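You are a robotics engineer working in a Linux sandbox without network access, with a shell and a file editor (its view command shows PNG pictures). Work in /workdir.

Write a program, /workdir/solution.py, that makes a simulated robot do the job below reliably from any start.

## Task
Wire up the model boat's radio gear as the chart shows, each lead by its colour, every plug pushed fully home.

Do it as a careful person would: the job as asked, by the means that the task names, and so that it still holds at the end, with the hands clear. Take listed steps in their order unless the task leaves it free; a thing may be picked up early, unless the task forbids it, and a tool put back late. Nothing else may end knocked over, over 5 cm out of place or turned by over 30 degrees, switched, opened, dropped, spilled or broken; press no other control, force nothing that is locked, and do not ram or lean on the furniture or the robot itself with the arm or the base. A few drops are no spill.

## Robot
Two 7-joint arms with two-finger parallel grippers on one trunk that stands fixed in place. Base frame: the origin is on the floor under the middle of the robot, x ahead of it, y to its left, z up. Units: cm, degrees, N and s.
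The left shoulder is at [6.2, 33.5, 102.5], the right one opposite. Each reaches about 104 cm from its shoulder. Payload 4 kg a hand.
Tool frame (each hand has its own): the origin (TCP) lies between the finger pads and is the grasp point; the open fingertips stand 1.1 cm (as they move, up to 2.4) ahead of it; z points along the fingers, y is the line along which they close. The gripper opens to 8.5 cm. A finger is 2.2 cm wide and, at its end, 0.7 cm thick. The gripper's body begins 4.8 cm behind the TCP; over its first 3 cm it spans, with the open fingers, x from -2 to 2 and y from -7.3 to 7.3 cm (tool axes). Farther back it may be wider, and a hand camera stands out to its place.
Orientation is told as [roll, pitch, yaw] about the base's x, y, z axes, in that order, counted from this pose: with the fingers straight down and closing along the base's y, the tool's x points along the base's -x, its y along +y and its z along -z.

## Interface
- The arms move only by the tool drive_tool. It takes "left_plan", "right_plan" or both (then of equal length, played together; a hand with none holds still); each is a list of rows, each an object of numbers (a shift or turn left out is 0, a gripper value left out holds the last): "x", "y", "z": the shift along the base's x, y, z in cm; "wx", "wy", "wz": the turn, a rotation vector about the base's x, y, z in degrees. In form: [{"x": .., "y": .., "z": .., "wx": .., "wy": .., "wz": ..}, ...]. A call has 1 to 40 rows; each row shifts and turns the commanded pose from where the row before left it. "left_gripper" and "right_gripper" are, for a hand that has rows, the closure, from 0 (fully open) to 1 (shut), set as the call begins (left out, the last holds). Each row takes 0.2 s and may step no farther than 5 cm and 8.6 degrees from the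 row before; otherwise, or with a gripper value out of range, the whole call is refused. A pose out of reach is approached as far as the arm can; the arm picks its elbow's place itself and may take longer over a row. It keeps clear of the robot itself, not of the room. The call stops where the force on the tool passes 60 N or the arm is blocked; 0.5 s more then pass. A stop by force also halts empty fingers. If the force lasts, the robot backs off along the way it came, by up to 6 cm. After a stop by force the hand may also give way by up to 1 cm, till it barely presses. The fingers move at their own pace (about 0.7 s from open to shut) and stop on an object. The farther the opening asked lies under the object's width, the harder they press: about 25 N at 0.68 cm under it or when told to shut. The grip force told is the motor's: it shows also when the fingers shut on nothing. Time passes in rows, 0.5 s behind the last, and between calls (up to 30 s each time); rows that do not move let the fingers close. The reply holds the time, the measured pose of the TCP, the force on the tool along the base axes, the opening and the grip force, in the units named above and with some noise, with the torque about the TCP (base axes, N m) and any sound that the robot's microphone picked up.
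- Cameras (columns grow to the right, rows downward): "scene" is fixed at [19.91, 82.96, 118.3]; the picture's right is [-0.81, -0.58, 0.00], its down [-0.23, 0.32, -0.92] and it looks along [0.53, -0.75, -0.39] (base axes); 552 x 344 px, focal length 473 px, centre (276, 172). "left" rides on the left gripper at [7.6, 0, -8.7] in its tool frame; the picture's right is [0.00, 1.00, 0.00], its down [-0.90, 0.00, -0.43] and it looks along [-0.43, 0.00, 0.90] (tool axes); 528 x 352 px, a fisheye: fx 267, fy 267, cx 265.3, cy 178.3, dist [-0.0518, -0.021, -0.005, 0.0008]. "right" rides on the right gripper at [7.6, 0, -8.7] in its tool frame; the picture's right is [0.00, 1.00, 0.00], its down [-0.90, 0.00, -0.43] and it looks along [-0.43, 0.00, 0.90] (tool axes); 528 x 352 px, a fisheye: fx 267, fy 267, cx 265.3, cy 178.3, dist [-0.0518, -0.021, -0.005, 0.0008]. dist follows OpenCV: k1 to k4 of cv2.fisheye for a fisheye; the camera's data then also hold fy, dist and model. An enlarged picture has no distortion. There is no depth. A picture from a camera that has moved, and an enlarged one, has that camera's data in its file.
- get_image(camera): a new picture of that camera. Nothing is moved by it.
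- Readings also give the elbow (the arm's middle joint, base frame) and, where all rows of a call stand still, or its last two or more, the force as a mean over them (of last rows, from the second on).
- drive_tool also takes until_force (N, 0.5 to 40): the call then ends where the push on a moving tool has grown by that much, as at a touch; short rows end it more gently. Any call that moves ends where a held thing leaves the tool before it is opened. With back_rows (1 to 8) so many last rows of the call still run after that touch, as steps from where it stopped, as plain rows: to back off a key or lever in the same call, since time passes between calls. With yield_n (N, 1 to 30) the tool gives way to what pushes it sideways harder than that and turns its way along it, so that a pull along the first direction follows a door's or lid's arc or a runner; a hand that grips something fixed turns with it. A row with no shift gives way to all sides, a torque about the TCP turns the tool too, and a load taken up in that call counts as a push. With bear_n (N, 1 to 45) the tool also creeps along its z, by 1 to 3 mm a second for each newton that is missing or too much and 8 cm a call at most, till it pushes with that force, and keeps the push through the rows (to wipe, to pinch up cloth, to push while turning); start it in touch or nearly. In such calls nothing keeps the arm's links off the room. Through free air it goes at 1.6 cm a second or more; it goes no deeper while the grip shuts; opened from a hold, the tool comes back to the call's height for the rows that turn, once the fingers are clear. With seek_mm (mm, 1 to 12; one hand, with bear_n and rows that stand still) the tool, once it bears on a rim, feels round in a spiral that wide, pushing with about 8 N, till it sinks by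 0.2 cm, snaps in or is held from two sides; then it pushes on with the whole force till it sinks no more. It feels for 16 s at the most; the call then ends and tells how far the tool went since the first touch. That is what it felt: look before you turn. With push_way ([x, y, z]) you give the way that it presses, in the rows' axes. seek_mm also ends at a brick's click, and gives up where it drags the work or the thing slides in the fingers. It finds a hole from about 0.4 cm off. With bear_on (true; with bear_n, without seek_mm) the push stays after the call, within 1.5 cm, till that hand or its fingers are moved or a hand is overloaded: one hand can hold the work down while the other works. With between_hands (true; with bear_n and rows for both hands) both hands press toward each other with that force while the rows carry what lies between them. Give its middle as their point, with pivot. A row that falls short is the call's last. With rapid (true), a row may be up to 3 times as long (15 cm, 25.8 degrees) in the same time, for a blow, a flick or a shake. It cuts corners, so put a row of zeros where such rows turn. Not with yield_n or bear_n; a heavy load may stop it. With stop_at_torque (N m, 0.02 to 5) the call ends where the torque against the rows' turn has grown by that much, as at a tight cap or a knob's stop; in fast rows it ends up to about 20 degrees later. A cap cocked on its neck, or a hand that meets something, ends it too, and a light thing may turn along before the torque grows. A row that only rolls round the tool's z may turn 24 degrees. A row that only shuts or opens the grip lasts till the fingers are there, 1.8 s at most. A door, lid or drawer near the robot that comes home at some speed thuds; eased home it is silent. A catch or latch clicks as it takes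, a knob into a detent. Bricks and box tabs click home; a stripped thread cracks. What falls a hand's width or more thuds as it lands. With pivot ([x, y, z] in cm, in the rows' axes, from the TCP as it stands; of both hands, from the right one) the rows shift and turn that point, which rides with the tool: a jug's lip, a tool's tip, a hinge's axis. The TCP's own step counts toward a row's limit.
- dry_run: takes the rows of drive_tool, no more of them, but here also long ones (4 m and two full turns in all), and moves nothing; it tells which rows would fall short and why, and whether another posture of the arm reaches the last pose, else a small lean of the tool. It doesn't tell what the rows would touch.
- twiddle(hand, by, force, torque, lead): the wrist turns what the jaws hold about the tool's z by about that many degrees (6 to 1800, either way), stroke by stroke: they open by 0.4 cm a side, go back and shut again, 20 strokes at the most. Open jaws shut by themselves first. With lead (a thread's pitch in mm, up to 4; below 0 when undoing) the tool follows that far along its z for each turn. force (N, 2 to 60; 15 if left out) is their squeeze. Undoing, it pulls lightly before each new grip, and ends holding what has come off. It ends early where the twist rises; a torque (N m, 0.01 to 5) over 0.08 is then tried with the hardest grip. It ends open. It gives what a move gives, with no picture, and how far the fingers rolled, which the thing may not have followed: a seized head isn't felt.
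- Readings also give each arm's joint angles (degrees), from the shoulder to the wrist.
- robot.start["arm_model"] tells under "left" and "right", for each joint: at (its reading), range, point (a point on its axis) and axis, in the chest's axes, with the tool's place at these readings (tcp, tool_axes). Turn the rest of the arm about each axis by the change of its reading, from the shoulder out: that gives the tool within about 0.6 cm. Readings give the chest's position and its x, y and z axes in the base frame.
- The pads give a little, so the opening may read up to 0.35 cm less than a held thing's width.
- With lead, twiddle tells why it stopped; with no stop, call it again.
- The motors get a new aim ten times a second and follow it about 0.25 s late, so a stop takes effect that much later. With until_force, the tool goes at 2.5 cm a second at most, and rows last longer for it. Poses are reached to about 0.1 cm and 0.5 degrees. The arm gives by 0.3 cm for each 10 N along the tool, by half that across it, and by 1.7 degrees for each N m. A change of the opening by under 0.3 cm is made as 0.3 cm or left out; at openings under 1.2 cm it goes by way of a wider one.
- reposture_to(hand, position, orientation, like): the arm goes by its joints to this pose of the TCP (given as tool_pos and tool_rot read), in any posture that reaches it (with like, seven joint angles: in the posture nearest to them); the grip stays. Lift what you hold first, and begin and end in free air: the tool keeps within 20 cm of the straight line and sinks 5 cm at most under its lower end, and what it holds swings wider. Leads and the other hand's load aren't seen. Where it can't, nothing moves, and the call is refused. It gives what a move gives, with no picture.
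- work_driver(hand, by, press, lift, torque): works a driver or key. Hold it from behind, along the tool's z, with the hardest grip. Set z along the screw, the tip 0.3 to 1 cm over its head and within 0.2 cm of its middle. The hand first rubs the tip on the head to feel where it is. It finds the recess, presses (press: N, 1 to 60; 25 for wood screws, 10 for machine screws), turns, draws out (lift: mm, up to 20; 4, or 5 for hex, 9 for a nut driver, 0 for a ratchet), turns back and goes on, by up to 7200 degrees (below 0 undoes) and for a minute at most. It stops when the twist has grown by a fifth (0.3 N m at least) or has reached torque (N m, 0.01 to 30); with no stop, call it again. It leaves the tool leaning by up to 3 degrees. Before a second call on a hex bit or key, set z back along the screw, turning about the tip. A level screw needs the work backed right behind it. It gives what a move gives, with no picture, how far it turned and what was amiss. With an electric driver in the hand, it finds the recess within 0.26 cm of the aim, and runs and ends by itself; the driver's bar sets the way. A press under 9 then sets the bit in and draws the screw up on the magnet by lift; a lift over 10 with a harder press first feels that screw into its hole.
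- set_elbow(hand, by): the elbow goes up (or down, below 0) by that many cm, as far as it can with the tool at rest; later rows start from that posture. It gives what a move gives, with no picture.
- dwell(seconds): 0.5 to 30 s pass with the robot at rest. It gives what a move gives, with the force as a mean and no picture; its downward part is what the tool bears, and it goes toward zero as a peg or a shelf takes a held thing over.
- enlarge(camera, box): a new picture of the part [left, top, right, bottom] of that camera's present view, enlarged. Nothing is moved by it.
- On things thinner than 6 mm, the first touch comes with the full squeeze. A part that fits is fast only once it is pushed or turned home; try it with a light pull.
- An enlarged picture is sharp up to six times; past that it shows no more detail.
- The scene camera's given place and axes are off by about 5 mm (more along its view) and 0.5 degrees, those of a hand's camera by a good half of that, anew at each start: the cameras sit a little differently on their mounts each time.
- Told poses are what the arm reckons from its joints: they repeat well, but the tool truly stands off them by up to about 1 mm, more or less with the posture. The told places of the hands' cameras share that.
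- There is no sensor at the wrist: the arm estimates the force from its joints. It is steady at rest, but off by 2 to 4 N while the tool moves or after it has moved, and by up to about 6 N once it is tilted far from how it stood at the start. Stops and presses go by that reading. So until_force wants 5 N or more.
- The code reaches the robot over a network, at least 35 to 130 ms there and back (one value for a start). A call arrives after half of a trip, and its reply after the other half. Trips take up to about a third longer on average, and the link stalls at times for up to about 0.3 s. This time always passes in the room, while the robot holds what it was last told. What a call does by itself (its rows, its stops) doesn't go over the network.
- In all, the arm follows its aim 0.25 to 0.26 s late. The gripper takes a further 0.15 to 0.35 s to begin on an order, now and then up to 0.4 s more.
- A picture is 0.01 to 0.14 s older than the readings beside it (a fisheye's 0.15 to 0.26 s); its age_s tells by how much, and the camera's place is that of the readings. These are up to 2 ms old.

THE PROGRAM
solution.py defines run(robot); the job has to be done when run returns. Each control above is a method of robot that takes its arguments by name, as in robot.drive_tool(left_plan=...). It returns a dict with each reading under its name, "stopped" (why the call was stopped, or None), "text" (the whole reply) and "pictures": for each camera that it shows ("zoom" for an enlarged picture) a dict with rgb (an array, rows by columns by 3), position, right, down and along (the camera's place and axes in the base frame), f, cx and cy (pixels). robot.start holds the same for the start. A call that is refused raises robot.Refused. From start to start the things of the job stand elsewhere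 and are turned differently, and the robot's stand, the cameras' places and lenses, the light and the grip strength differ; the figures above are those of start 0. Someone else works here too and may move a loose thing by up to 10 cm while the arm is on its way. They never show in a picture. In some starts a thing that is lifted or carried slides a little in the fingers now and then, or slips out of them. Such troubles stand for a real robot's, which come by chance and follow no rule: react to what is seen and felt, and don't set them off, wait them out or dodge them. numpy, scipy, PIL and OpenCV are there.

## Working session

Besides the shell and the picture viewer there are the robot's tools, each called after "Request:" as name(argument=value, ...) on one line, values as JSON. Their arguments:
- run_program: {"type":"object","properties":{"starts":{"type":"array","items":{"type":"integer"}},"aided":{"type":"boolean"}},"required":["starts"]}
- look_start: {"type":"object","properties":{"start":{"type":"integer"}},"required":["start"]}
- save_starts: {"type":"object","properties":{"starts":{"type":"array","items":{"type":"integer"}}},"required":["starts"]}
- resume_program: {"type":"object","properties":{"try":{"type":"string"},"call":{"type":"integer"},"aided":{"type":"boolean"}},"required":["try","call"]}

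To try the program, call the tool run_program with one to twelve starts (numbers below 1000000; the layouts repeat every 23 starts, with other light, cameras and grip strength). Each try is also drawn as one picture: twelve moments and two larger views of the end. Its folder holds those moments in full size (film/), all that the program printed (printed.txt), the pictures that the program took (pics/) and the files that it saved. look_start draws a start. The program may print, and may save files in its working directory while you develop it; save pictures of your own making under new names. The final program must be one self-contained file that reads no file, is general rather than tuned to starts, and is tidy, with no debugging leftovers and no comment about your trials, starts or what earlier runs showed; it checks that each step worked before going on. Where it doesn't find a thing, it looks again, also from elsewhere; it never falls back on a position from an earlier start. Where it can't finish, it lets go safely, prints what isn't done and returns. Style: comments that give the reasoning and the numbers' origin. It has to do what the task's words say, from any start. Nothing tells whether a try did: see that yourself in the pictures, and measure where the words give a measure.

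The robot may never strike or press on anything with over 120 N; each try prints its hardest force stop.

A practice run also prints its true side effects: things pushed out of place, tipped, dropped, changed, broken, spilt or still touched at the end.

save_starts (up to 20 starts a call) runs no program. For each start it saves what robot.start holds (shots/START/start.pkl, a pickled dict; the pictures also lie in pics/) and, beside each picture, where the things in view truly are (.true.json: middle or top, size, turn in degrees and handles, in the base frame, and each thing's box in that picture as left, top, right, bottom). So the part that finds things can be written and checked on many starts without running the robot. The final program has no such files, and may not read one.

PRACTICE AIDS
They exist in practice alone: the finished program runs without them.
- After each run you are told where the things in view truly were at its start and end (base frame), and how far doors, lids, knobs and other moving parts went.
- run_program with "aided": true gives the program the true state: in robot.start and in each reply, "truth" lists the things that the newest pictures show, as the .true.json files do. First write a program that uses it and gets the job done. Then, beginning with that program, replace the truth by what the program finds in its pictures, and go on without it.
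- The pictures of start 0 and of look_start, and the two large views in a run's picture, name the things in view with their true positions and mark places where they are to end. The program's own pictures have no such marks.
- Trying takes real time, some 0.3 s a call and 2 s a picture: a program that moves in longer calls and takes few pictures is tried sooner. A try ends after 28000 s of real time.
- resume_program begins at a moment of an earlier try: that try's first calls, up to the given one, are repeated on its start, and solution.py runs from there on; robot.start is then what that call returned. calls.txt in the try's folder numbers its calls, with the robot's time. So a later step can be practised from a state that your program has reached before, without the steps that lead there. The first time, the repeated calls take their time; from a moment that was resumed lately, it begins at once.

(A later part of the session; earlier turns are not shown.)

```bash
cd /workdir && ls && cat build.sh && wc -l src/*.py && cat src/a_head.py
```

```text
__pycache__
build.sh
cam0.py
e1.py
e2.py
e3.py
e4.py
e5.py
ev.sh
lg.sh
lib0.py
m1.py
m2.py
m3.py
m4.py
mm.py
mont.py
off.py
old
pics
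pk.py
pv.py
runs
seg.sh
shots
solution.py
src
start0
sub.py
t1.py
t2.py
t3.py
tr.py
truth.py
v
#!/bin/bash
# build.sh tailfile : development build
cd /workdir; cat src/[a-z]_*.py 2>/dev/null >/dev/null
cat $(ls src/[a-s]_*.py) src/dbg.py $1 > solution.py; python3 -m py_compile solution.py
   157 src/a_head.py
   198 src/b_view.py
   275 src/c_plugs.py
   187 src/d_arms.py
    35 src/dbg.py
   204 src/e_plan.py
   724 src/f_job.py
    18 src/t_cal.py
    27 src/t_exp.py
    24 src/t_force.py
    11 src/t_run.py
  1860 total
"""Wire the model boat's radio gear: six leads, twelve plugs, twelve upright sockets.

The plugs lie flat and the sockets face up.  A hand therefore takes a plug from
above, with its camera on the cord's side, and swings forward by a right angle: the
pin then points down and the camera sees pin and socket between the fingers.

Units: cm, degrees, N.  Places are in the base frame unless said otherwise.
"""
from collections import Counter, namedtuple
from contextlib import contextmanager, suppress

import cv2
import numpy as np
from scipy.optimize import least_squares
from scipy.spatial import cKDTree
from scipy.spatial.transform import Rotation

# ---------------------------------------------------------------- the gear

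# The wiring chart, row by row.
CHART = {
    "red": ("BATTERY OUT", "FUSE IN"),
    "orange": ("FUSE OUT", "CONTROLLER POWER"),
    "blue": ("CONTROLLER MOTOR", "MOTOR IN"),
    "yellow": ("RECEIVER SPEED", "CONTROLLER SIGNAL"),
    "green": ("RECEIVER RUDDER", "SERVO IN"),
    "white": ("RECEIVER LIGHT", "MAST LIGHT IN"),
}
POWER_LEADS = ("red", "orange", "blue")  # thick, short pins; the others have thin, long ones

# Hue of each coloured lead and how far it may stray, in degrees.  Orange and yellow are narrow
# because the board's wood (40) lies between them.
HUES = {"red": (1, 9), "orange": (25, 8), "yellow": (51, 7), "green": (128, 14), "blue": (221, 14)}
# A plug, measured in close pictures: a barrel, with a strain relief behind it and a pin before it.
BARREL_RADIUS, BARREL_HALF, RELIEF_END = 0.65, 1.3, 2.3
PIN_LENGTH = {True: 1.0, False: 1.4}  # power, signal
PIN_RIMS = {True: ((2.14, 0.27), (2.27, 0.2)), False: ((2.57, 0.16), (2.77, 0.05))}  # place and radius where its taper begins and ends
# Share of a plug's outline that has to show: where one is expected, with a cord on it, by itself.
PLUG_SEEN, PLUG_LIKELY, PLUG_SURE = 0.3, 0.42, 0.75
SLACK_REACH = 20.0  # this far from its plugged-in mate a plug is neither pulled nor pushed by the stiff cord
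# Plugging in one end swings the other sideways and rolls it toward the board.  Unless it lies this far behind
# the sockets and this far from that socket, it ends against the board's edge, where no finger fits.
CLEAR_BEHIND, CLEAR_REACH = 14.3, 17.8
HANG_HEIGHT, HANG_OUT = 32.0, 6.0  # held this high by one plug, a lead hangs free; its other plug this far out
LOOP_HEIGHT = 14.0  # about as high as a wired lead's loop can be drawn up
# The force reading is off by up to 4 N in motion: a touch has to be more, a bump in free air much more.
TOUCH, BUMP = 7.0, 14.0
PUSH = 21.0  # a plug snaps home at less; the barrel slides in a weak grip at about 29 N
HOLD_SEEN = 0.38  # least score of a plug in the fingers; clear ones have 0.45 to 0.65
SEAT_SEEN = 0.3   # the same for a plug in its socket, whose pin does not show
PROUD = 0.18      # a plug that seems to stand this much too high is not home; the measure is good to about 0.1

# Before giving up: rounds over all leads, attempts at a lead in each, seconds in all.
LAPS, ATTEMPTS, PATIENCE = 3, 8, 2600.0

# The board's own frame has its origin on the table under MOTOR IN, y along the row of
# sockets toward the battery and x toward the back.  Its measures are triangulated from
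# close pictures.  Sockets: y, height of the rim.
SOCKETS = {
    "BATTERY OUT": (34.35, 4.4), "FUSE IN": (26.9, 3.9), "FUSE OUT": (22.5, 3.9),
    "CONTROLLER POWER": (16.2, 3.9), "CONTROLLER MOTOR": (11.8, 3.9),
    "CONTROLLER SIGNAL": (7.4, 3.9), "MOTOR IN": (0.0, 4.4), "RECEIVER SPEED": (-7.5, 3.6),
    "RECEIVER RUDDER": (-11.9, 3.6), "RECEIVER LIGHT": (-16.3, 3.6),
    "SERVO IN": (-23.6, 4.2), "MAST LIGHT IN": (-32.1, 3.9),
}
LEAD_OF = {socket: colour for colour, pair in CHART.items() for socket in pair}
# Modules: middle y, half width, height, hue (None for the black and the grey one).
MODULES = [(34.35, 3.2, 4.3, 221), (24.7, 4.3, 3.8, 2), (11.8, 6.5, 3.8, None), (0.0, 3.2, 4.3, None),
           (-11.9, 6.5, 3.5, 150), (-23.6, 3.2, 4.1, 275), (-32.1, 3.2, 3.8, 22)]
MODULE_X, BOARD_BACK = (-2.8, 4.2), 7.8
# All that stands on the table here, as boxes: x from, to, y from, to, height.
FIXTURES = [(*MODULE_X, y - half, y + half, top) for y, half, top, _ in MODULES] + [
    (-3.3, BOARD_BACK, -36.6, 38.8, 1.1),  # the board itself
    (3.6, 8.4, -1.8, 1.8, 5.0),       # motor and propeller
    (4.2, 5.0, -17.7, -16.9, 10.0),   # aerial
    (3.6, 7.6, -24.4, -22.8, 5.4),    # rudder
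    (4.5, 6.1, -32.9, -31.3, 8.6)]    # mast lamp
CHART_FOOT, CHART_HALF, CHART_SLOPE = 29.3, 22.0, 1.73  # it leans back by 30 degrees
RING_HEIGHT = 0.1  # of a socket over its module
HOLE_RADIUS = {True: 0.325, False: 0.235}  # to the bright ring; power, signal

# ---------------------------------------------------------------- the hand

HANDS = ("left", "right")
SIDE = {"left": 1, "right": -1}
UP = np.array([0.0, 0.0, 1.0])
CAMERA_AT = np.array([7.63, 0.0, -8.67])  # tool frame, from the pictures' data
CAMERA_ALONG = np.array([-0.22, 0.0, 0.975])  # to the middle of the picture's part above the fingers
# Parts of a hand's picture: all above the fingers, a plug just ahead of them, a plug in them.
WIDE_BOX, CLOSE_BOX, HAND_BOX = [145, 0, 385, 240], [185, 110, 345, 270], [205, 175, 325, 295]
FINGERTIP, PAD_HALF = 2.4, 1.1  # the nearly shut fingers' end ahead of the TCP, and half their width
WRIST_TO_TCP = 31.0  # from the arm model
ARM_LENGTH = 72.8    # shoulder to wrist is 73.5 when stretched; keep a little bend
ARM_FOLDED = 25.2    # shoulder to wrist with the elbow at its end
YAW_RANGE = 168.0    # about the arm's bearing; the last joint ends at 175
WIDEST_REACH = 55.0  # across from its shoulder, at which a hand can still come square at a socket
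APPROACH_GAP = 2.5
DEEPEST = 0.8        # the fingertips go no farther than this past a plug's axis
CARRY_HEIGHT = 13.3  # over the table: the pin clears the aerial
GIVE = 0.047         # cm for each N by which the arm gives at the fingertips
# Tilts of the fingers toward the pin.  Under 6 degrees the hand would meet the table's edge when it is at
# a socket; over 33 the barrel hides the hole from the camera.  Most plugs lie too far off for such a
# tilt.  Down to -16 the pads still cover the barrel, which can then be swivelled in them.
LEAST_TILT, GOOD_TILT, BEST_TILT, MOST_TILT = -16.0, 6.0, 15.0, 33.0
# What it costs to take a plug at each tilt: nothing, a swivel, or laying it down nearer and starting over.
TILT_COST = {14: 0, 10: 0.5, 18: 1, 22: 3, 4: 5, 0: 5, -4: 5.5, -8: 6, -12: 7, -15: 8,
             -20: 18, -24: 19, -28: 20, -32: 22, 28: 9}
UPRIGHT = 88.5       # a plug's pitch over its socket: a push tips the hand by the rest


def unit(v):
    return v / np.linalg.norm(v, axis=-1, keepdims=True)


def wrap(angle):
    return (angle + 180.0) % 360.0 - 180.0


def heading(angle):
    """Level unit vector(s) at this angle from the x axis."""
    a = np.radians(angle)
    return np.stack([np.cos(a), np.sin(a), np.zeros_like(a)], -1)


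def bearing(v):
    return np.degrees(np.arctan2(v[..., 1], v[..., 0]))


def ramp(x, low, high):
    return np.clip((x - low) / (high - low), 0.0, 1.0)


def lattice(*axes):
    """All combinations of these values, one to a row."""
    return np.stack(np.meshgrid(*axes), -1).reshape(-1, len(axes))


def tool_axes(yaw, lean):
    """Tool axes (columns) with the jaws closing level.

    At lean 0 the fingers point down and the camera stands out toward `yaw`;
    at lean 90 the fingers point toward `yaw` and the camera is on top.
    """
    ahead, a = heading(yaw), np.radians(lean)
    x = np.cos(a) * ahead + np.sin(a) * UP
    z = np.sin(a) * ahead - np.cos(a) * UP
    return np.stack([x, np.cross(z, x), z], 1)


def closure(gap):
    """Gripper value for an opening: it reads 8.5 at 0, 0.77 at 0.9, and is linear between."""
    return float(np.interp(gap, [0.0, 0.77, 1.68, 4.27, 8.5], [1.0, 0.9, 0.8, 0.5, 0.0]))


class Setback(Exception):
    """A step did not work out; the job goes on from a fresh look."""
```

```bash
cd /workdir && cat src/f_job.py
```

```text
# ---------------------------------------------------------------- the job

# A way to take a plug to a socket.  `crossed`: share of cord under the fingertips; `too_far`: it has to be brought
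# nearer first; `in_danger`: its mate, if that would roll against the board.
Option = namedtuple("Option", "cost crossed hand plug hold socket too_far in_danger")


class Job:
    def __init__(self, robot):
        self.arms = Arms(robot)
        self.board = self.planner = None
        self.hand = None     # the hand that is out over the table; the other waits at its side
        self.filled = set()  # sockets with their plug in
        self.redone = set()  # sockets whose plug has been taken out and put in afresh
        self.last_seen = {}  # colour: where its loose plugs were
        self.views = []      # of the latest look
        self.height_errors = {hand: [] for hand in HANDS}
        self.tried = Counter()  # (colour, way of going about it): how often, since that lead last got further
        self.chance = np.random.default_rng(0)  # so that a second attempt differs from the first

    def missing(self, colour):
        return [s for s in CHART[colour] if s not in self.filled]

    def attempt(self, step, *arguments):
        """Try a step and pass on its result.  After a setback, let go and get clear."""
        try:
            return step(*arguments)
        except Setback as setback:
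            print("setback:", setback)
            note("SETBACK", setback)  #DBG
            with suppress(Setback):
                self.recover()

    def wire(self):
        """Lead by lead, since half a lead lies in the others' way; then see that all are still in."""
        for _ in range(3):
            if self.planner is None:
                self.attempt(self.get_bearings)
        if self.planner is None:
            return
        order = self.attempt(self.survey) or list(CHART)
        note("ORDER", order)  #DBG
        for lap in range(LAPS):
            for colour in order:
                for _ in range(ATTEMPTS):
                    if not self.missing(colour) or self.arms.reading["clock"] > PATIENCE:
                        break
                    later = self.attempt(self.work_on, colour, lap == 0)
                    if "pop" in self.arms.heard:
                        note("POP")  #DBG
                        self.attempt(self.mend, colour)
                    if later:
                        break
            if len(self.filled) == len(SOCKETS) and self.attempt(self.inspect):
                return

    # ------------------------------------------------------------ looking

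    def get_bearings(self):
        """Find the board, and calibrate both hand cameras on its sockets."""
        arms = self.arms
        arms.move({h: [(np.array([52.0, 26.0 * SIDE[h], 104.0]), arms.yaw[h], 0.0)] for h in HANDS}, gap=8.5)
        for hand in HANDS:
            arms.settle_posture(hand)
        board = find_board([View(arms.call("get_image", camera="scene")["pictures"]["scene"])] + [arms.picture(h) for h in HANDS])
        if board is None:
            raise Setback("the board is not in sight")
        # Turning the hand tells the camera's sideways errors from the board's place; leaning it, the others.
        shots, turn = [], {h: np.sign(arms.yaw[h]) for h in HANDS}
        for yaw, lean, y in ((150, 0, 24), (90, 0, 22), (30, 0, 20), (-70, -8, 20), (-70, 38, 16), (0, 30, 16), (40, 35, 20)):
            arms.move({h: [looking_at(board.to_base([0, y * SIDE[h], 4]), 24, yaw * turn[h], lean)] for h in HANDS})
            shots += [(h, arms.picture(h, WIDE_BOX)) for h in HANDS]
        self.board, arms.mounts, counts = calibrate(shots, board)
        note("views", counts)  #DBG
        if min(counts.values()) < 3:
            raise Setback("the sockets do not show well enough")
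        arms.move({h: [looking_at(self.board.to_base([17, 30 * SIDE[h], 0]), 36, 0, 26)] for h in HANDS})
        arms.gains = {h: table_gain(arms.picture(h, WIDE_BOX), self.board) for h in HANDS}
        self.planner = Planner(arms, self.board, self.filled)
        keep("cal", dict(board=self.board.pose, mounts=arms.mounts, gains=arms.gains))  #DBG

    def bring_out(self, hand):
        if hand != self.hand:
            self.park([h for h in HANDS if h != hand])
            self.hand = hand

    def park(self, hands):
        """Take these hands to their own sides, high up and out of each other's way."""
        arms = self.arms
        places = {h: (np.array([50.0, 52.0 * SIDE[h], self.board.table + 30]), 0.0, 10.0) for h in hands}
        for _ in range(3):
            away = [h for h in hands if not arms.is_at(h, places[h])]
            if not away:
                return
            arms.move({h: [raised(arms.pose(h), max(0.0, self.board.table + 24 - arms.tcp(h)[2])), places[h]] for h in away})
            for hand in away:
                if not arms.is_at(hand, places[hand]):
                    arms.settle_posture(hand, anyway=True)
        raise Setback("a hand does not get out of the way")

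    def hand_for(self, spot):
        """Bring out a hand that can look at `spot`."""
        if self.hand is None or spot[1] * SIDE[self.hand] < -6:
            self.bring_out("left" if spot[1] > 0 else "right")
        return self.hand

    def picture_from(self, spot, half, offset, height):
        """A picture of `spot` from this high over it, shifted by `offset` (outward, leftward)."""
        arms, hand = self.arms, self.hand_for(spot)
        yaw = 0.6 * arms.outward(hand, spot)
        eye = spot + offset[0] * heading(yaw) + offset[1] * heading(yaw + 90) + height * UP
        arms.move({hand: [looking_at(eye, 0.0, yaw, 20.0)]}, gap=8.5)
        arms.settle_posture(hand)
        return arms.picture_of(hand, spot, half)

    def look(self, spot, half):
        """The loose plugs within `half` of `spot`, from three views some 35 degrees apart."""
        board = self.board
        spot = np.r_[spot[:2], board.table + 1.0]
        self.views = [self.picture_from(spot, half, offset, 26.0 + 0.4 * half) for offset in ((-10, 0), (2, 9), (2, -9))]
        # An arm's small errors of angle make all that it sees up to 0.4 cm too high or too low.  Plugs that lie flat tell by how much.
        errors = self.height_errors[self.hand]
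        error = np.median(errors or [0.0])
        for view in self.views:
            view.at = view.at - error * UP
        plugs = []
        for colour in CHART:
            loose = len(self.missing(colour))
            found = [p for p in (find_plugs(colour, self.views, board, spot, half) if loose else [])
                     if all(np.linalg.norm(p.at - board.socket(s) - BARREL_HALF * UP) > 1.5 for s in self.filled)]
            if found: note("  ", colour, *[f"{p.score:.2f}{(p.pose - [0, 0, board.table, 0, 0]).round(1)}" for p in found[:3]])  #DBG
            found = [p for p in found if believable(p, self.views, board)][:loose]
            if len(found) == loose > 0 or (found and colour not in self.last_seen):
                self.last_seen[colour] = np.mean([p.at for p in found], axis=0)
            plugs += found
        heights = [p.at[2] + error - board.table - BARREL_RADIUS for p in plugs if p.score > PLUG_SURE and abs(p.pitch) < 4]
        errors += [h for h in heights if abs(h) < 0.6]
        self.planner.loose = [settle(p, board, np.median(errors or [0.0]) - error) for p in plugs]
        keep("look", dict(hand=self.hand, spot=spot, half=half, error=error))  #DBG
        return self.planner.loose

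    def survey(self):
        """Look along the table behind the board.

        Returns the colours, those first that lie nearest to a socket of theirs: they are plugged
        without being dragged across others, and make room for the rest.
        """
        for y in (28.0, 2.0, -22.0):
            self.look(self.board.to_base([15.0, y, 0.0]), 19.0)

        def way(colour):
            seen = self.last_seen.get(colour)
            return np.inf if seen is None else min(abs(self.board.to_board(seen)[1] - SOCKETS[s][0]) for s in CHART[colour])

        return sorted(CHART, key=way)

    def cords(self, spot, half, heights, but=None):
        """Where cords run in the latest views, as a tree of places (x, y)."""
        return cKDTree(np.concatenate([cord_points(c, self.views, spot, half, heights) for c in CHART if c != but]))

    def study(self, colour, spot):
        """The loose plugs of a colour at `spot`, from views that have them near the middle."""
        for _ in range(2):
            plugs = [p for p in self.look(spot, 12.5) if p.colour == colour]
            central = [p for p in plugs if np.linalg.norm((p.at - spot)[:2]) < 9.5]
            if central or not plugs:
                return central
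            spot = plugs[0].at
        return []

    def search(self, colour):
        """The loose plugs of a colour: looked for where they were, then wherever else they may have got to."""
        board, anchor = self.board, self.anchor(colour)
        plugs = self.study(colour, self.last_seen[colour]) if colour in self.last_seen else []
        middle = np.mean([SOCKETS[s][0] for s in CHART[colour]]) if anchor is None else board.to_board(anchor)[1]
        spots = [(14, 0), (13, 20), (13, -20)]
        if anchor is None:
            spots += [(14, 42), (14, -42), (14, 64), (14, -64), (0, 0), (0, 24), (0, -24)]
        for x, y in spots:
            if not plugs and abs(middle + y) < 58:
                rough = [p.at for p in self.look(board.to_base([x, np.clip(middle + y, -46, 46), 0]), 19.0) if p.colour == colour]
                plugs = rough and self.study(colour, np.mean(rough, axis=0) if np.ptp(rough, axis=0).max() < 13 else rough[0])
        return plugs

    def anchor(self, colour):
        """The tail of this lead's plug that is already in, or None."""
        return next((self.board.socket(s) + (BARREL_HALF + RELIEF_END) * UP for s in CHART[colour] if s in self.filled), None)

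    # ------------------------------------------------------------ one plug

    def work_on(self, colour, may_wait):
        """Take one step with this lead.  Returns True if it had better wait till the others are out of its way.

        Of the ways that are open, the plainest is taken; each time that one is tried it counts for less.
        """
        plugs, empty = self.search(colour), self.missing(colour)
        full = [s for s in CHART[colour] if s in self.filled]
        options = [option for plug in plugs for option in self.ways_to_take(plug)]
        tidy = [option for option in options if option.crossed < 0.2]
        if not tidy and not full and may_wait and not self.tried[colour, "take"]:
            note("WAIT", colour)  #DBG
            return True
        ways = {}  # name: drawback, step
        if options:
            ways["take"] = 0.0 if tidy else 2.2, lambda: self.connect(min(tidy or options, key=lambda option: option.cost))
        if plugs:
            ways["fetch"] = 1.6, lambda: self.fetch(plugs[self.tried[colour, "fetch"] % len(plugs)])
        if full:
            ways["lay out"] = 1.1, lambda: self.lay_out(full[0], plugs)
        if not plugs:  # a plug that does not lie about may stand in its socket
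            for socket in set(empty) - self.open_holes(empty):
                ways[socket] = 1.0, lambda socket=socket: self.replug(socket)
        if not ways:
            raise Setback(f"no {colour} plug is to be seen")
        name = min(ways, key=lambda name: ways[name][0] + self.tried[colour, name] * (1.0 if name == "take" else 1.5))
        self.tried[colour, name] += 1
        ways[name][1]()
        return False

    def ways_to_take(self, plug):
        """With which hand and hold this plug can be taken to which socket, and what speaks against each."""
        arms, planner, board = self.arms, self.planner, self.board
        crossed = clutter(plug, self.cords(plug.at, 3.5, plug.at[2] + np.arange(-0.45, 2.1, 0.4)))
        mate = next((p for p in planner.loose if p.colour == plug.colour and p is not plug), None)
        for hand in HANDS:
            cost, hold = planner.best_hold(hand, plug)
            note("  option", hand, plug.pose, hold and (hold.tilt, hold.at), round(cost, 1), "clutter", round(crossed, 2))  #DBG
            for socket in self.missing(plug.colour) if hold else ():
                across = abs(board.socket(socket)[1] - arms.shoulder[hand][1])
                too_far = across > WIDEST_REACH or hold.tilt < LEAST_TILT
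                rolls = mate is not None and not planner.stays_clear(mate, socket)
                # The nearer socket first: the other plug is then dragged least.
                total = (cost + 60 * crossed + 0.1 * across + 30 * (across > WIDEST_REACH) + 6 * rolls
                         + 0.4 * np.linalg.norm(plug.at - board.socket(socket)) + 4 * self.tried[plug.colour, "take"] * self.chance.random())
                yield Option(total, crossed, hand, plug, hold, socket, too_far, mate if rolls else None)

    def connect(self, option):
        """Take a plug to its socket, unless it or its mate has to be put in a better place first."""
        _, _, hand, plug, hold, socket, too_far, in_danger = option
        colour = plug.colour
        if too_far:
            return self.shift(hand, plug, hold, lambda place: True)
        if in_danger and self.tried[colour, "make way"] < 2:
            self.tried[colour, "make way"] += 1
            holds = {h: self.planner.best_hold(h, in_danger, {-15: 0, -12: 1, -20: 2}) for h in HANDS}
            helper = min(HANDS, key=lambda h: holds[h][0] + 3 * (h != hand) + 0.2 * abs(in_danger.at[1] - self.arms.shoulder[h][1]))
            if holds[helper][1] is not None:
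                self.tried[colour, "take"] -= 1
                return self.shift(helper, in_danger, holds[helper][1], lambda place: self.planner.stays_clear(place, socket, 1.8))
        note("CONNECT", colour, socket, hand, plug.pose, hold.tilt, truth_of(colour))  #DBG
        self.bring_out(hand)
        others = [p.at for p in self.planner.loose if p.colour == colour and p is not plug]
        with self.putting_back(plug, hold):
            self.deliver(colour, self.pick_up(plug, hold), socket)
        self.tried = Counter({key: count for key, count in self.tried.items() if key[0] != colour})
        for at in others:  # the stiff cord has drawn it toward the board
            self.last_seen[colour] = at - 2.5 * self.board.axes[:, 0]

    def deliver(self, colour, hold, socket, upright=False):
        """Bring the held plug upright, unless it is already, and plug it in."""
        planner, board, hand = self.planner, self.board, self.hand
        anchor, y = self.anchor(colour), SOCKETS[socket][0]
        if anchor is not None:  # turn it toward the other end, where the cord has most slack
            y += 0.3 * (board.to_board(anchor)[1] - y)
        start, turning = self.arms.pose(hand), board.to_base([9.0, y, CARRY_HEIGHT])
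        self.carry(colour, raised(start, 2.0), (np.r_[(0.8 * start[0] + 0.2 * turning)[:2], turning[2]], *start[1:]))
< truncated lines 269-462 >
...elf.arms.heard = self.arms.heard, set()
        self.arms.step(self.hand, [0.4 * UP] * 6)
        popped, self.arms.heard = "pop" in self.arms.heard, heard
        return popped

    def let_go(self):
        """Open the fingers round an upright plug and draw them away from it."""
        arms, hand = self.arms, self.hand
        arms.grip(hand, APPROACH_GAP)
        arms.step(hand, [0.15 * UP - 0.6 * heading(arms.pose(hand)[1])] * 6)

    # ------------------------------------------------------------ plugs that have come loose

    def open_holes(self, sockets):
        """Those of these sockets whose hole shows from two sides.  (From one, a plug's tail can look like a hole.)"""
        left, found = sorted(sockets, key=lambda s: -SIDE[self.hand] * SOCKETS[s][0]), set()
        while left:
            group = [s for s in left if abs(SOCKETS[s][0] - SOCKETS[left[0]][0]) < 17]
            left, shown = left[len(group):], Counter()
            middle = self.board.to_base([0.0, (SOCKETS[group[0]][0] + SOCKETS[group[-1]][0]) / 2, 4.0])
            for views_left, offset in ((2, (2, 0)), (1, (-6, 7)), (0, (-6, -7))):
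                view = self.picture_from(middle, 11.0, offset, 26.0)
                shown.update(s for s in group if find_hole(view, self.board.socket(s), HOLE_RADIUS[LEAD_OF[s] in POWER_LEADS], 0.2) is not None)
                if all(shown[s] >= 2 or shown[s] + views_left < 2 for s in group):
                    break
            note("  shown", dict(shown))  #DBG
            found |= {s for s in group if shown[s] >= 2}
        note("INSPECT", found)  #DBG
        return found

    def standing_proud(self):
        """The filled sockets in which no plug is seen to be fully home, from low views along the front of the board."""
        arms, board, proud = self.arms, self.board, set()
        for hand in sorted(HANDS, key=lambda h: h != self.hand):
            row, seats = [s for s in SOCKETS if s in self.filled and (board.socket(s)[1] > 0) == (hand == "left")], {}
            for socket in row[::SIDE[hand]]:
                top = board.socket(socket)
                pose = looking_at(top + UP, 21.0, 0.6 * arms.outward(hand, top), 78.0)  # the fingers stay before the cords' loops
                if not seats:
                    self.bring_out(hand)
                    self.swing(Hold(np.zeros(3), 0.0), board.to_base([4.0, SOCKETS[socket][0], CARRY_HEIGHT + 10]), raised(pose, 10.0), False)
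                arms.go(hand, pose)
                seats[socket] = find_seat(LEAD_OF[socket], arms.picture_of(hand, top + UP, 3.5), top)
            note("  seats", hand, {s: (round(float(a), 2), round(float(b), 2)) for s, (a, b) in seats.items()})  #DBG
            if seats:
                self.rise(8.0)
                # What all of them have in common is the arm's own error.
                usual = np.median([0.0] + [lift for lift, score in seats.values() if score > SEAT_SEEN])
                proud |= {s for s, (lift, score) in seats.items() if score < SEAT_SEEN or lift - usual > PROUD * (1 + (s in self.redone))}
        return proud

    def inspect(self):
        """Are all plugs that were put in still home?  A cord that catches in another's loop can draw its plugs up."""
        proud = self.standing_proud()
        note("INSPECT proud", proud)  #DBG
        self.filled -= self.open_holes(proud)
        for socket in sorted(proud & self.filled):
            self.replug(socket)
        return not proud

    def mend(self, colour):
        """A plug was heard to unlatch during work on this lead: find out which."""
        self.arms.heard.discard("pop")
        if self.inspect():  # it does not show, so try the likeliest
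            middle = np.mean([SOCKETS[s][0] for s in CHART[colour]])
            for socket in sorted(self.filled, key=lambda s: (LEAD_OF[s] != colour, abs(SOCKETS[s][0] - middle)))[:4]:
                if not self.replug(socket):
                    break

    def unplug(self, socket):
        """Take out the plug that stands in this socket; returns its hold, and whether it had been latched."""
        arms, board, top = self.arms, self.board, self.board.socket(socket)
        self.bring_out("left" if top[1] > 0 else "right")
        hand, hold = self.hand, self.planner.hold(self.behind(socket), BEST_TILT)
        pose = hold.pose(top + (BARREL_HALF + 0.25) * UP, self.planner.socket_yaw(hand, socket, hold), 90.0)
        self.swing(hold, board.to_base([6.0, SOCKETS[socket][0], CARRY_HEIGHT + 8]), raised(drawn_back(pose, 3.0), 9.0), False)
        arms.go(hand, drawn_back(pose, 3.0), pose, gap=APPROACH_GAP, step=0.5, until_force=BUMP)
        arms.grip(hand, 0.0)
        if not self.holding():
            raise Setback(f"the fingers did not close on a plug in {socket}")
        self.filled.discard(socket)
        return hold, self.pull_out()

    def behind(self, socket):
        """A plug for this socket, lying on the table behind it."""
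        return Plug(LEAD_OF[socket], [*self.board.to_base([CLEAR_BEHIND, SOCKETS[socket][0], BARREL_RADIUS]), 0.0, 0.0])

    def replug(self, socket):
        """Take the plug that stands in this socket out and put it in afresh; returns whether it had been latched."""
        note("REPLUG", socket)  #DBG
        self.redone.add(socket)
        hold, latched = self.unplug(socket)
        with self.putting_back(self.behind(socket), Hold(hold.at, 0.0)):
            self.deliver(LEAD_OF[socket], hold, socket, upright=True)
        return latched

    # ------------------------------------------------------------ plugs that lie badly

    def lay_out(self, socket, loose):
        """Get a lead's loose end into the open, wherever it is, by the end that is in this socket.

        That is taken out and lifted over the loose plug till it hangs clear of the other leads.  The hand
        then comes down and away along the board, which lays it flat, and plugs its own end in again.
        """
        arms, board, colour, y = self.arms, self.board, LEAD_OF[socket], SOCKETS[socket][0]
        laid = self.free_place(self.behind(socket), lambda place: abs(board.to_board(place.at)[1] - y) > 10)
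        beside = board.to_board(laid.at)[1]
        end = board.to_base([10.0, beside - 24 * np.sign(beside - y), CARRY_HEIGHT])
        way = unit((laid.at - end) * [1, 1, 0])
        under = np.r_[loose[0].at[:2], board.table] if loose else board.to_base([BOARD_BACK, y, 0.0])
        note("LAYOUT", socket, laid.pose)  #DBG
        hold, _ = self.unplug(socket)
        self.last_seen[colour] = laid.at
        with self.putting_back(self.behind(socket), Hold(hold.at, 0.0)):
            self.carry(colour, raised(arms.pose(self.hand), 4.0))
            self.rise()
            hang = HANG_HEIGHT * UP - HANG_OUT * way
            for at in (under + hang - 4 * UP, under + hang + LOOP_HEIGHT * UP, laid.at + hang + 9 * UP, laid.at + hang,
                       laid.at + hang - 2 * way - 9 * UP, end):
                self.carry(colour, hold.pose(at, bearing(way), 15 + hold.tilt), step=0.5, until_force=BUMP)
                arms.call("get_image", camera="scene"); note("  hang", truth_of(colour))  #DBG
            self.deliver(colour, self.check_hold(colour, hold), socket)

    def lay_down(self, laid, hold):
        """Carry the held plug to where it is to lie, lower it till it or a fingertip touches, and let go."""
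        arms, pose = self.arms, self.planner.grasp(self.hand, laid, hold)
        at = arms.tcp(self.hand)
        if np.linalg.norm(at - pose[0]) < 12 and self.board.to_board(at)[0] > BOARD_BACK + 1:
            arms.go(self.hand, raised(pose, 3.0), step=0.5, until_force=BUMP)  # low, so that its mate stays where it is
        else:
            self.hover(pose)
        self.lower(pose, 0.5, start=1.5)
        arms.grip(self.hand, APPROACH_GAP)
        self.last_seen[laid.colour] = np.mean([laid.at] + [p.at for p in self.planner.loose if p.colour == laid.colour][:1], axis=0)
        self.rise()

    def free_place(self, plug, fits, look=True):
        """Choose a place for this plug on the table behind the board, from a new look or the latest."""
        board, anchor = self.board, self.anchor(plug.colour)
        middle = board.to_base([15.0, board.to_board(plug.at if anchor is None else (plug.at + anchor) / 2)[1], 0.0])
        if look:
            self.look(middle, 19.0)
        cords = self.cords(middle, 19.0, board.table + np.arange(0.2, 4.0, 0.6), plug.colour)
        return self.planner.open_place(plug, anchor, cords, fits)

    def can_lay(self, hand, plug, hold, laid):
        pose = self.planner.grasp(hand, laid, hold)
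        return self.planner.reaches(hand, pose) and self.planner.room(pose, plug) > 0.4

    @contextmanager
    def putting_back(self, plug, hold):
        """After a setback, lay down the plug if it is still held: in the open if there is a place, else as `plug`."""
        try:
            yield
        except Setback as setback:
            note("  trouble:", setback)  #DBG
            if self.holding():
                self.rise()
                laid = plug
                with suppress(Setback):
                    laid = self.free_place(plug, lambda place: self.can_lay(self.hand, plug, hold, place), look=False)
                self.lay_down(laid, hold)
            raise

    def shift(self, hand, plug, hold, wanted):
        """Take a plug as best it can be taken, and lay it down in a better place."""
        laid = self.free_place(plug, lambda place: wanted(place) and self.can_lay(hand, plug, hold, place))
        note("SHIFT", plug.colour, hand, plug.pose, hold.tilt, "to", laid.pose)  #DBG
        self.bring_out(hand)
        with self.putting_back(plug, hold):
            self.lay_down(laid, self.pick_up(plug, hold))

    def fetch(self, plug):
        """Bring a plug that the fingers cannot get at into the open by its cord.

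        Held much more than 5 cm behind it, a plug whose mate is in does not follow, but rolls back.
        """
        arms, planner, board = self.arms, self.planner, self.board
        path = trace_cord(plug, self.views, board, 12.0 if self.anchor(plug.colour) is None else 5.5)
        note("FETCH", plug.colour, plug.pose, len(path))  #DBG
        options = []
        for k in range(2, len(path) - 1):
            if abs(path[k + 1, 2] - path[k - 1, 2]) > 1.5 * TRACE_STEP:  # too steep to be taken from above
                continue
            at = np.r_[path[k, :2], max(path[k, 2], board.floor(path[k] + 0.3 * UP) + 0.15)]
            others = self.cords(at, 3.0, at[2] + np.arange(-1.0, 3.0, 0.5), plug.colour)
            for hand in HANDS:
                for turn in (0, 180):
                    piece = Plug(plug.colour, [*at, bearing(path[k + 1] - path[k - 1]) + turn, 0.0])
                    cost, hold = planner.best_hold(hand, piece, {0: 0, -10: 1, 10: 1, -20: 3, 20: 3}, (0.0, -0.7, 0.7), 1.6)
                    if hold is not None and hold.at[2] < FINGERTIP - 0.08:
                        cost += 0.6 * k + 40 * clutter(piece, others, True) + 5 * max(hold.at[2], 2.0) + 0.1 * abs(at[1] - arms.shoulder[hand][1])
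                        options.append((cost + 0.03 * abs(wrap(piece.yaw - arms.outward(hand, at))) + 3 * self.chance.random(), hand, piece, hold, turn))
        if not options:
            raise Setback(f"the {plug.colour} plug cannot be reached")
        _, hand, piece, hold, turn = min(options, key=lambda option: option[0])
        span, start = np.linalg.norm(plug.at - piece.at), planner.grasp(hand, piece, hold)

        def end_for(laid):
            yaw = start[1] + wrap(laid.yaw + turn - start[1])
            return Hold(hold.at, 0.0).pose(laid.at - span * laid.pin + (0.5 + 0.2 * span) * UP, yaw, 0.0)

        def fits(laid):
            end = end_for(laid)
            return (abs(end[1] - arms.outward(hand, end[0])) < YAW_RANGE and arms.stretch(hand, end) < ARM_LENGTH + 3
                    and planner.room(end, plug) > 0.5)

        laid = self.free_place(plug, fits)
        note("  pinch", hand, piece.pose, hold.tilt, hold.at, "to", laid.pose)  #DBG
        self.bring_out(hand)
        self.hover(start, gap=APPROACH_GAP)
        arms.picture(hand, CLOSE_BOX)  #DBG
        self.lower(start, 0.2)
        arms.grip(hand, 0.0)
        if not 0.1 < arms.gap(hand) < 0.7:
            raise Setback("the fingers did not close on the cord")
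        # A plug that is on or before the board has to be lifted over the modules.
        behind = board.to_board(plug.at)[0] > BOARD_BACK
        end, height = end_for(laid), max(start[0][2] + 2, board.table + (5.0 + 0.4 * span if behind else 11.0 + 0.6 * span))
        self.last_seen[plug.colour] = laid.at
        arms.go(hand, raised(start, height - start[0][2]), raised(end, height - end[0][2]), end, step=0.5, until_force=BUMP)
        arms.grip(hand, APPROACH_GAP)
        self.rise()

    def rise(self, straight=0.0):
        """From anywhere low, up into free air with the fingers down; the first part of the way straight up."""
        arms, hand = self.arms, self.hand
        if straight:
            arms.move({hand: [raised(arms.pose(hand), straight)]})
        at, yaw, lean = arms.pose(hand)
        high = np.r_[at[:2], max(at[2], self.board.table + 22)]
        outward = arms.outward(hand, at)
        if lean < 56:
            arms.move({hand: [drawn_back((at, yaw, lean), 3.0), (high, yaw, lean), (high, yaw, min(lean, 12.0))]})
        else:
            arms.move({hand: [(at + 3 * UP - heading(yaw), yaw, lean - 10), (at + 8 * UP + heading(outward), outward, 55.0),
                              (high + 4 * heading(outward), outward, 12.0)]}, step=2.0)
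        if arms.tcp(hand)[2] > self.board.table + 18 and arms.pose(hand)[2] < 30:
            arms.settle_posture(hand)

    def recover(self):
        """After a setback: let go, and get clear."""
        if self.hand is not None and self.arms.tcp(self.hand)[2] < self.board.table + 21:
            self.arms.grip(self.hand, APPROACH_GAP)
            self.rise()


def straight_push(pose):
    """The way to drive an upright plug so that it is pushed straight down.

    Under the load the hand swings up about the wrist and the arm, which carries the fingers forward.
    """
    return -UP - 0.7 * np.tan(np.radians(90 - pose[2])) * heading(pose[1])


def settle(plug, board, error):
    """A plug seen too high by `error`.  If it then seems to lie on what is under it, it does so exactly."""
    height = plug.at[2] - error
    tilt = np.radians(abs(plug.pitch) if abs(plug.pitch) > 5 else 0.0)
    length = BARREL_HALF + PIN_LENGTH[plug.colour in POWER_LEADS]
    rest = board.floor(plug.at + 0.5 * UP) + max(BARREL_RADIUS * np.cos(tilt) + BARREL_HALF * np.sin(tilt), length * np.sin(tilt))
    pose = [*plug.at[:2], rest if height < rest + 0.25 else height, plug.yaw, plug.pitch if tilt else 0.0]
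    return Plug(plug.colour, pose, plug.score)
```

```bash
cd /workdir && sed -n 266,465p src/f_job.py
```

```text
            y += 0.3 * (board.to_board(anchor)[1] - y)
        start, turning = self.arms.pose(hand), board.to_base([9.0, y, CARRY_HEIGHT])
        self.carry(colour, raised(start, 2.0), (np.r_[(0.8 * start[0] + 0.2 * turning)[:2], turning[2]], *start[1:]))
        # A cord that lies across the socket stays behind if the plug comes down to one side of it.
        sides = [0.0, -2.5, 3.0, -3.5]
        for _ in range(8):
            if not sides or not hold.is_firm() or not LEAST_TILT - 8 < hold.tilt < MOST_TILT:
                break
            if hold.tilt < GOOD_TILT:
                tip, yaw, lean = planner.wall(hand, colour, hold, y)
                note("  wall", board.to_board(tip), round(yaw), lean)  #DBG
                high = hold.on_tip(colour, np.r_[(tip + 1.2 * heading(yaw))[:2], board.table + CARRY_HEIGHT - 2.5], yaw, lean)
                self.swing(hold, turning, high, upright)
                hold = self.swivel(colour, hold, tip, yaw, lean)
                self.carry(colour, high)
            else:
                yaw = planner.socket_yaw(hand, socket, hold)
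                over = board.to_base([max(sides[0], 2.0), SOCKETS[socket][0], CARRY_HEIGHT + abs(sides[0])])
                self.swing(hold, turning, hold.pose(over, yaw, UPRIGHT), upright)
                hold = self.check_hold(colour, hold)
                if hold.is_firm() and GOOD_TILT <= hold.tilt < MOST_TILT:
                    hold, hole = self.feel_module(colour, hold, socket, yaw, sides.pop(0))
                    if (hole is not None or len(sides) < 2) and self.plug_in(colour, hold, board.socket(socket) if hole is None else hole, yaw):
                        self.filled.add(socket)
                        self.let_go()
                        return self.rise()
                    self.carry(colour, raised(self.arms.pose(hand), 4.0))
            upright = True
        raise Setback(f"the {colour} plug does not go into {socket}")

    def holding(self):
        return abs(self.arms.gap(self.hand) - 2 * BARREL_RADIUS) < 0.2

    def carry(self, colour, *poses, step=2.0, **options):
        self.arms.go(self.hand, *poses, step=step, **options)
        if not self.holding():
            raise Setback(f"the {colour} plug slipped out")

    def lower(self, pose, beyond, start=0.4):
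        """Go straight down to `pose` or a little beyond, till something is touched; returns how far above it that was."""
        arms, hand = self.arms, self.hand
        path = [raised(pose, min(start, arms.tcp(hand)[2] - pose[0][2])), raised(pose, -beyond)]
        if arms.move({hand: path}, step=0.25, until_force=TOUCH):
            arms.step(hand, [0.05 * UP])
        return arms.tcp(hand)[2] - pose[0][2]

    def hover(self, pose, **options):
        """Come down from above to 3.5 cm short of a grasp."""
        arms, ahead = self.arms, drawn_back(pose, 3.5)
        high = max(2.0, self.board.table + CARRY_HEIGHT + 4 - ahead[0][2])
        arms.go(self.hand, raised(ahead, high + 3), raised(ahead, high - 5 * (high > 7)), **options)
        arms.go(self.hand, ahead, step=0.5, until_force=BUMP)

    def pick_up(self, plug, hold):
        """Grasp a plug that lies about and lift it; returns how it lies in the fingers."""
        arms, planner, hand = self.arms, self.planner, self.hand
        beside = Hold(hold.at * [1, 0, 1] + [0, np.clip(hold.at[1], -0.45, 0.45), 0], hold.tilt)
        self.hover(planner.grasp(hand, plug, beside), gap=APPROACH_GAP)
        # One view does not tell the height, so that is kept.
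        seen = fit_plug(plug, [arms.picture(hand, CLOSE_BOX)], [0.4, 0.4, 0.0, 6.0, 0.0])
        note("  close", round(seen.score, 2), seen.pose - plug.pose)  #DBG
        if seen.score < PLUG_SEEN:
            raise Setback(f"the {plug.colour} plug is not where it was")
        pose = planner.grasp(hand, seen, beside)
        arms.go(hand, drawn_back(pose, 1.8), step=0.5, until_force=BUMP)
        beyond = 0.3 * (hold.pivot[2] > FINGERTIP - DEEPEST + 0.01)  # feel for the table, if it is that near
        above = self.lower(pose, beyond)
        if abs(hold.at[1]) > 0.5 and above < 1.5:
            pose = planner.grasp(hand, seen, hold)
            arms.move({hand: [raised(pose, max(above, 0.0) + 0.05)]}, step=0.25, until_force=BUMP)
            above = self.lower(pose, beyond)
        note("  touch", round(above, 2))  #DBG
        if above > 0.4:
            raise Setback("something is in the fingers' way")
        arms.grip(hand, 0.0)
        if not self.holding():
            raise Setback("the fingers did not close on the barrel")
        # Up to 1 mm is the error of the table's height; more is something under a fingertip.
        hold = Hold.of(Plug(plug.colour, seen.pose + [0, 0, np.clip(above, -0.1, 0.1), 0, 0]), arms.pose(hand))
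        planner.loose = [p for p in planner.loose if np.linalg.norm(p.at - plug.at) > 1.0]
        self.carry(plug.colour, raised(arms.pose(hand), 3.0), step=0.5, until_force=BUMP)
        return self.check_hold(plug.colour, hold)

    def check_hold(self, colour, hold):
        """See how the plug lies in the fingers."""
        arms, hand, shots = self.arms, self.hand, []
        while True:
            if not self.holding():
                raise Setback(f"the {colour} plug slipped out")
            shots.append((arms.pose(hand), arms.picture(hand, HAND_BOX)))
            seen, score = find_hold(colour, hold, shots, 30)
            note("  hold", round(score, 2), hold.at, round(hold.tilt, 1), "=>", seen.at, round(seen.tilt, 1), truth_hold(colour, shots[-1][0]))  #DBG
            keep("hold", dict(colour=colour, hand=hand, at=hold.at, tilt=hold.tilt, pose=shots[-1][0]))  #DBG
            if len(shots) == 3 or (score > HOLD_SEEN and abs(seen.tilt - hold.tilt) < 8 and abs(seen.ahead - hold.ahead) < 0.35):
                return seen if score > HOLD_SEEN else hold
            # An edge behind the plug, such as the aerial's, can mislead.  It shifts when the hand does.
            sideways = 0.8 * arms.axes(hand)[:, 1] * (arms.tcp(hand)[2] > self.board.table + 10)
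            arms.step(hand, [(sideways + UP) / 2] * 2 + [()] * 2)

    def swing(self, hold, turning, pose, leaning):
        """Swing the hand forward at `turning`, unless it is already leaning, and go on to `pose`.

        The wrist goes through its stretched position on the way.  It does so without flipping
        if the hand swings in the arm's own plane, with the elbow up.
        """
        arms, hand = self.arms, self.hand
        outward = arms.outward(hand, turning)
        for _ in range(3):
            if not leaning:
                arms.go(hand, hold.pose(turning, outward, 8 + hold.tilt), step=2.0)
                arms.settle_posture(hand)
                arms.call("set_elbow", hand=hand, by=30)
            if arms.pose(hand)[2] < 55:
                arms.move({hand: [hold.pose(turning - 2 * heading(outward), outward, 60 + hold.tilt)]}, step=2.0)
            arms.move({hand: [pose]}, step=2.0)
            if arms.is_at(hand, pose) and abs(arms.pose(hand)[2] - pose[2]) < 3 and abs(arms.joints(hand)[4]) < 145:
                return
            note("  flipped", arms.joints(hand))  #DBG
            leaning = False
        raise Setback(f"the {hand} wrist does not come round")

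    def swivel(self, colour, hold, tip, yaw, lean):
        """Set the pin against a module's back and push on till the plug has turned in the pads to a good tilt."""
        arms, hand, board, ahead = self.arms, self.hand, self.board, heading(yaw)
        self.carry(colour, *[hold.on_tip(colour, tip + off * ahead, yaw, lean) for off in (1.2, 0.5)], step=0.5, until_force=BUMP)
        # Turned far, the barrel works toward the pads' end, where it gives all at once; more so with a long pin.
        tilt = BEST_TILT - 3 * (colour not in POWER_LEADS) - 2 * (hold.tilt < -6)
        aim, rest = hold.swivelled(tilt), arms.force(hand)

        def still_to_go():
            return board.to_board(aim.tip(colour, arms.pose(hand)))[0] - MODULE_X[1] - 0.12  # less the tip's own radius

        # It takes about 15 N, under which the hand rises by itself as much as the plug stands up.
        pushed = 0.0
        while still_to_go() > 0.06 and pushed < 5 and np.linalg.norm(arms.force(hand) - rest) < 34 and self.holding():
            push = np.clip(0.7 * still_to_go() + 0.06, 0.12, 0.7 if pushed < 1 else 0.35)
            arms.step(hand, [-push / 3 * ahead] * 3)
            pushed += push
        note("  swivel", round(pushed, 2), round(still_to_go(), 2), arms.force(hand) - rest)  #DBG
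        arms.step(hand, [0.6 * ahead + 0.15 * UP] * 4 + [()])
        return self.check_hold(colour, aim)

    def feel_module(self, colour, hold, socket, yaw, side):
        """Set the pin down just behind the socket.  Returns the true hold, and the hole (None if it is covered).

        The touch tells how far along the camera's line of sight the pin is.  Pin and hole
        are then measured in one picture and on one level, so the camera's own errors drop out.
        """
        arms, hand, lean, ahead = self.arms, self.hand, UPRIGHT - hold.tilt, heading(yaw)
        top = self.board.socket(socket)
        spot = top + 0.85 * ahead - RING_HEIGHT * UP
        self.carry(colour, hold.on_tip(colour, spot + side * ahead + 4.5 * UP, yaw, lean))
        self.carry(colour, *[hold.on_tip(colour, spot + off * ahead + 0.8 * UP, yaw, lean) for off in (side, 0.0)], step=0.5, until_force=BUMP)
        self.lower(hold.on_tip(colour, spot, yaw, lean), 0.8, start=0.8)
        view = arms.picture(hand, HAND_BOX)
        seen, score = find_hold(colour, hold, [(arms.pose(hand), view)], 9)
        note("  hold", round(score, 2), hold.at, round(hold.tilt, 1), "=>", seen.at, round(seen.tilt, 1), truth_hold(colour, arms.pose(hand)))  #DBG
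        hold, hole = seen if score > HOLD_SEEN else hold, find_hole(view, top, HOLE_RADIUS[colour in POWER_LEADS], 0.45)
        low = hold.tip(colour, arms.pose(hand))[2] - spot[2]
        hold = hold.lowered(np.clip(low, -0.6, 0.6), arms.pose(hand))
        note("  hole", None if hole is None else hole - top, "low", round(low, 2), hold.at, "F", arms.force(hand))  #DBG
        arms.step(hand, [0.25 * UP] * 2)
        return hold, hole

    def plug_in(self, colour, hold, hole, yaw):
        """Put the pin into the hole and push till it snaps.  If it does not, take it out again."""
        arms, hand, lean = self.arms, self.hand, UPRIGHT - hold.tilt
        aim = hold.on_tip(colour, hole, yaw, lean)
        self.carry(colour, raised(aim, 0.45), step=0.5)
        arms.heard.discard("snap")
        rest = arms.force(hand)
        self.lower(aim, PIN_LENGTH[colour in POWER_LEADS], start=0.25)
        off = hold.tip(colour, arms.pose(hand)) - hole
        note("  first", off, truth_hold(colour, arms.pose(hand)))  #DBG
        if off[2] > -0.22:  # on the rim
            arms.step(hand, [()] * 3, bear_n=9, seek_mm=3, push_way=[0, 0, -1])
            off = hold.tip(colour, arms.pose(hand)) - hole
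            note("  seek", off, round(arms.pose(hand)[2] + hold.tilt, 1), arms.heard, truth_hold(colour, arms.pose(hand)))  #DBG
        # A plug that is pushed sideways or stands 3 degrees askew jams: give way, and lean it to either side.
        for pitch in (UPRIGHT, UPRIGHT + 3, UPRIGHT - 2):
            if "snap" not in arms.heard and off[2] < -0.22:
                pose = arms.pose(hand)
                aside = 0.025 * (arms.force(hand) - rest) * [1, 1, 0] * (pitch != UPRIGHT)
                turn = np.clip(pitch - hold.tilt - pose[2], -6, 6) * arms.axes(hand)[:, 1]
                arms.step(hand, [np.r_[aside, turn] / 3] * 3 + [()] * 3, bear_n=PUSH, push_way=list(unit(straight_push(pose))),
                          pivot=list(hold.tip(colour, pose) - pose[0]))
                note("  push", arms.heard, hold.tip(colour, arms.pose(hand)) - hole, round(arms.pose(hand)[2] + hold.tilt, 1), truth_hold(colour, arms.pose(hand)))  #DBG
        unload = -GIVE * max(0.0, arms.force(hand)[2] - rest[2] - 3) * straight_push(arms.pose(hand))
        arms.step(hand, [unload / 2] * 2)
        home = "snap" in arms.heard
        if not home:
            self.pull_out()
        return home

    def pull_out(self):
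        """Draw the held plug out of its socket; returns whether it had been latched."""
        heard, self.arms.heard = self.arms.heard, set()
        self.arms.step(self.hand, [0.4 * UP] * 6)
        popped, self.arms.heard = "pop" in self.arms.heard, heard
        return popped
```

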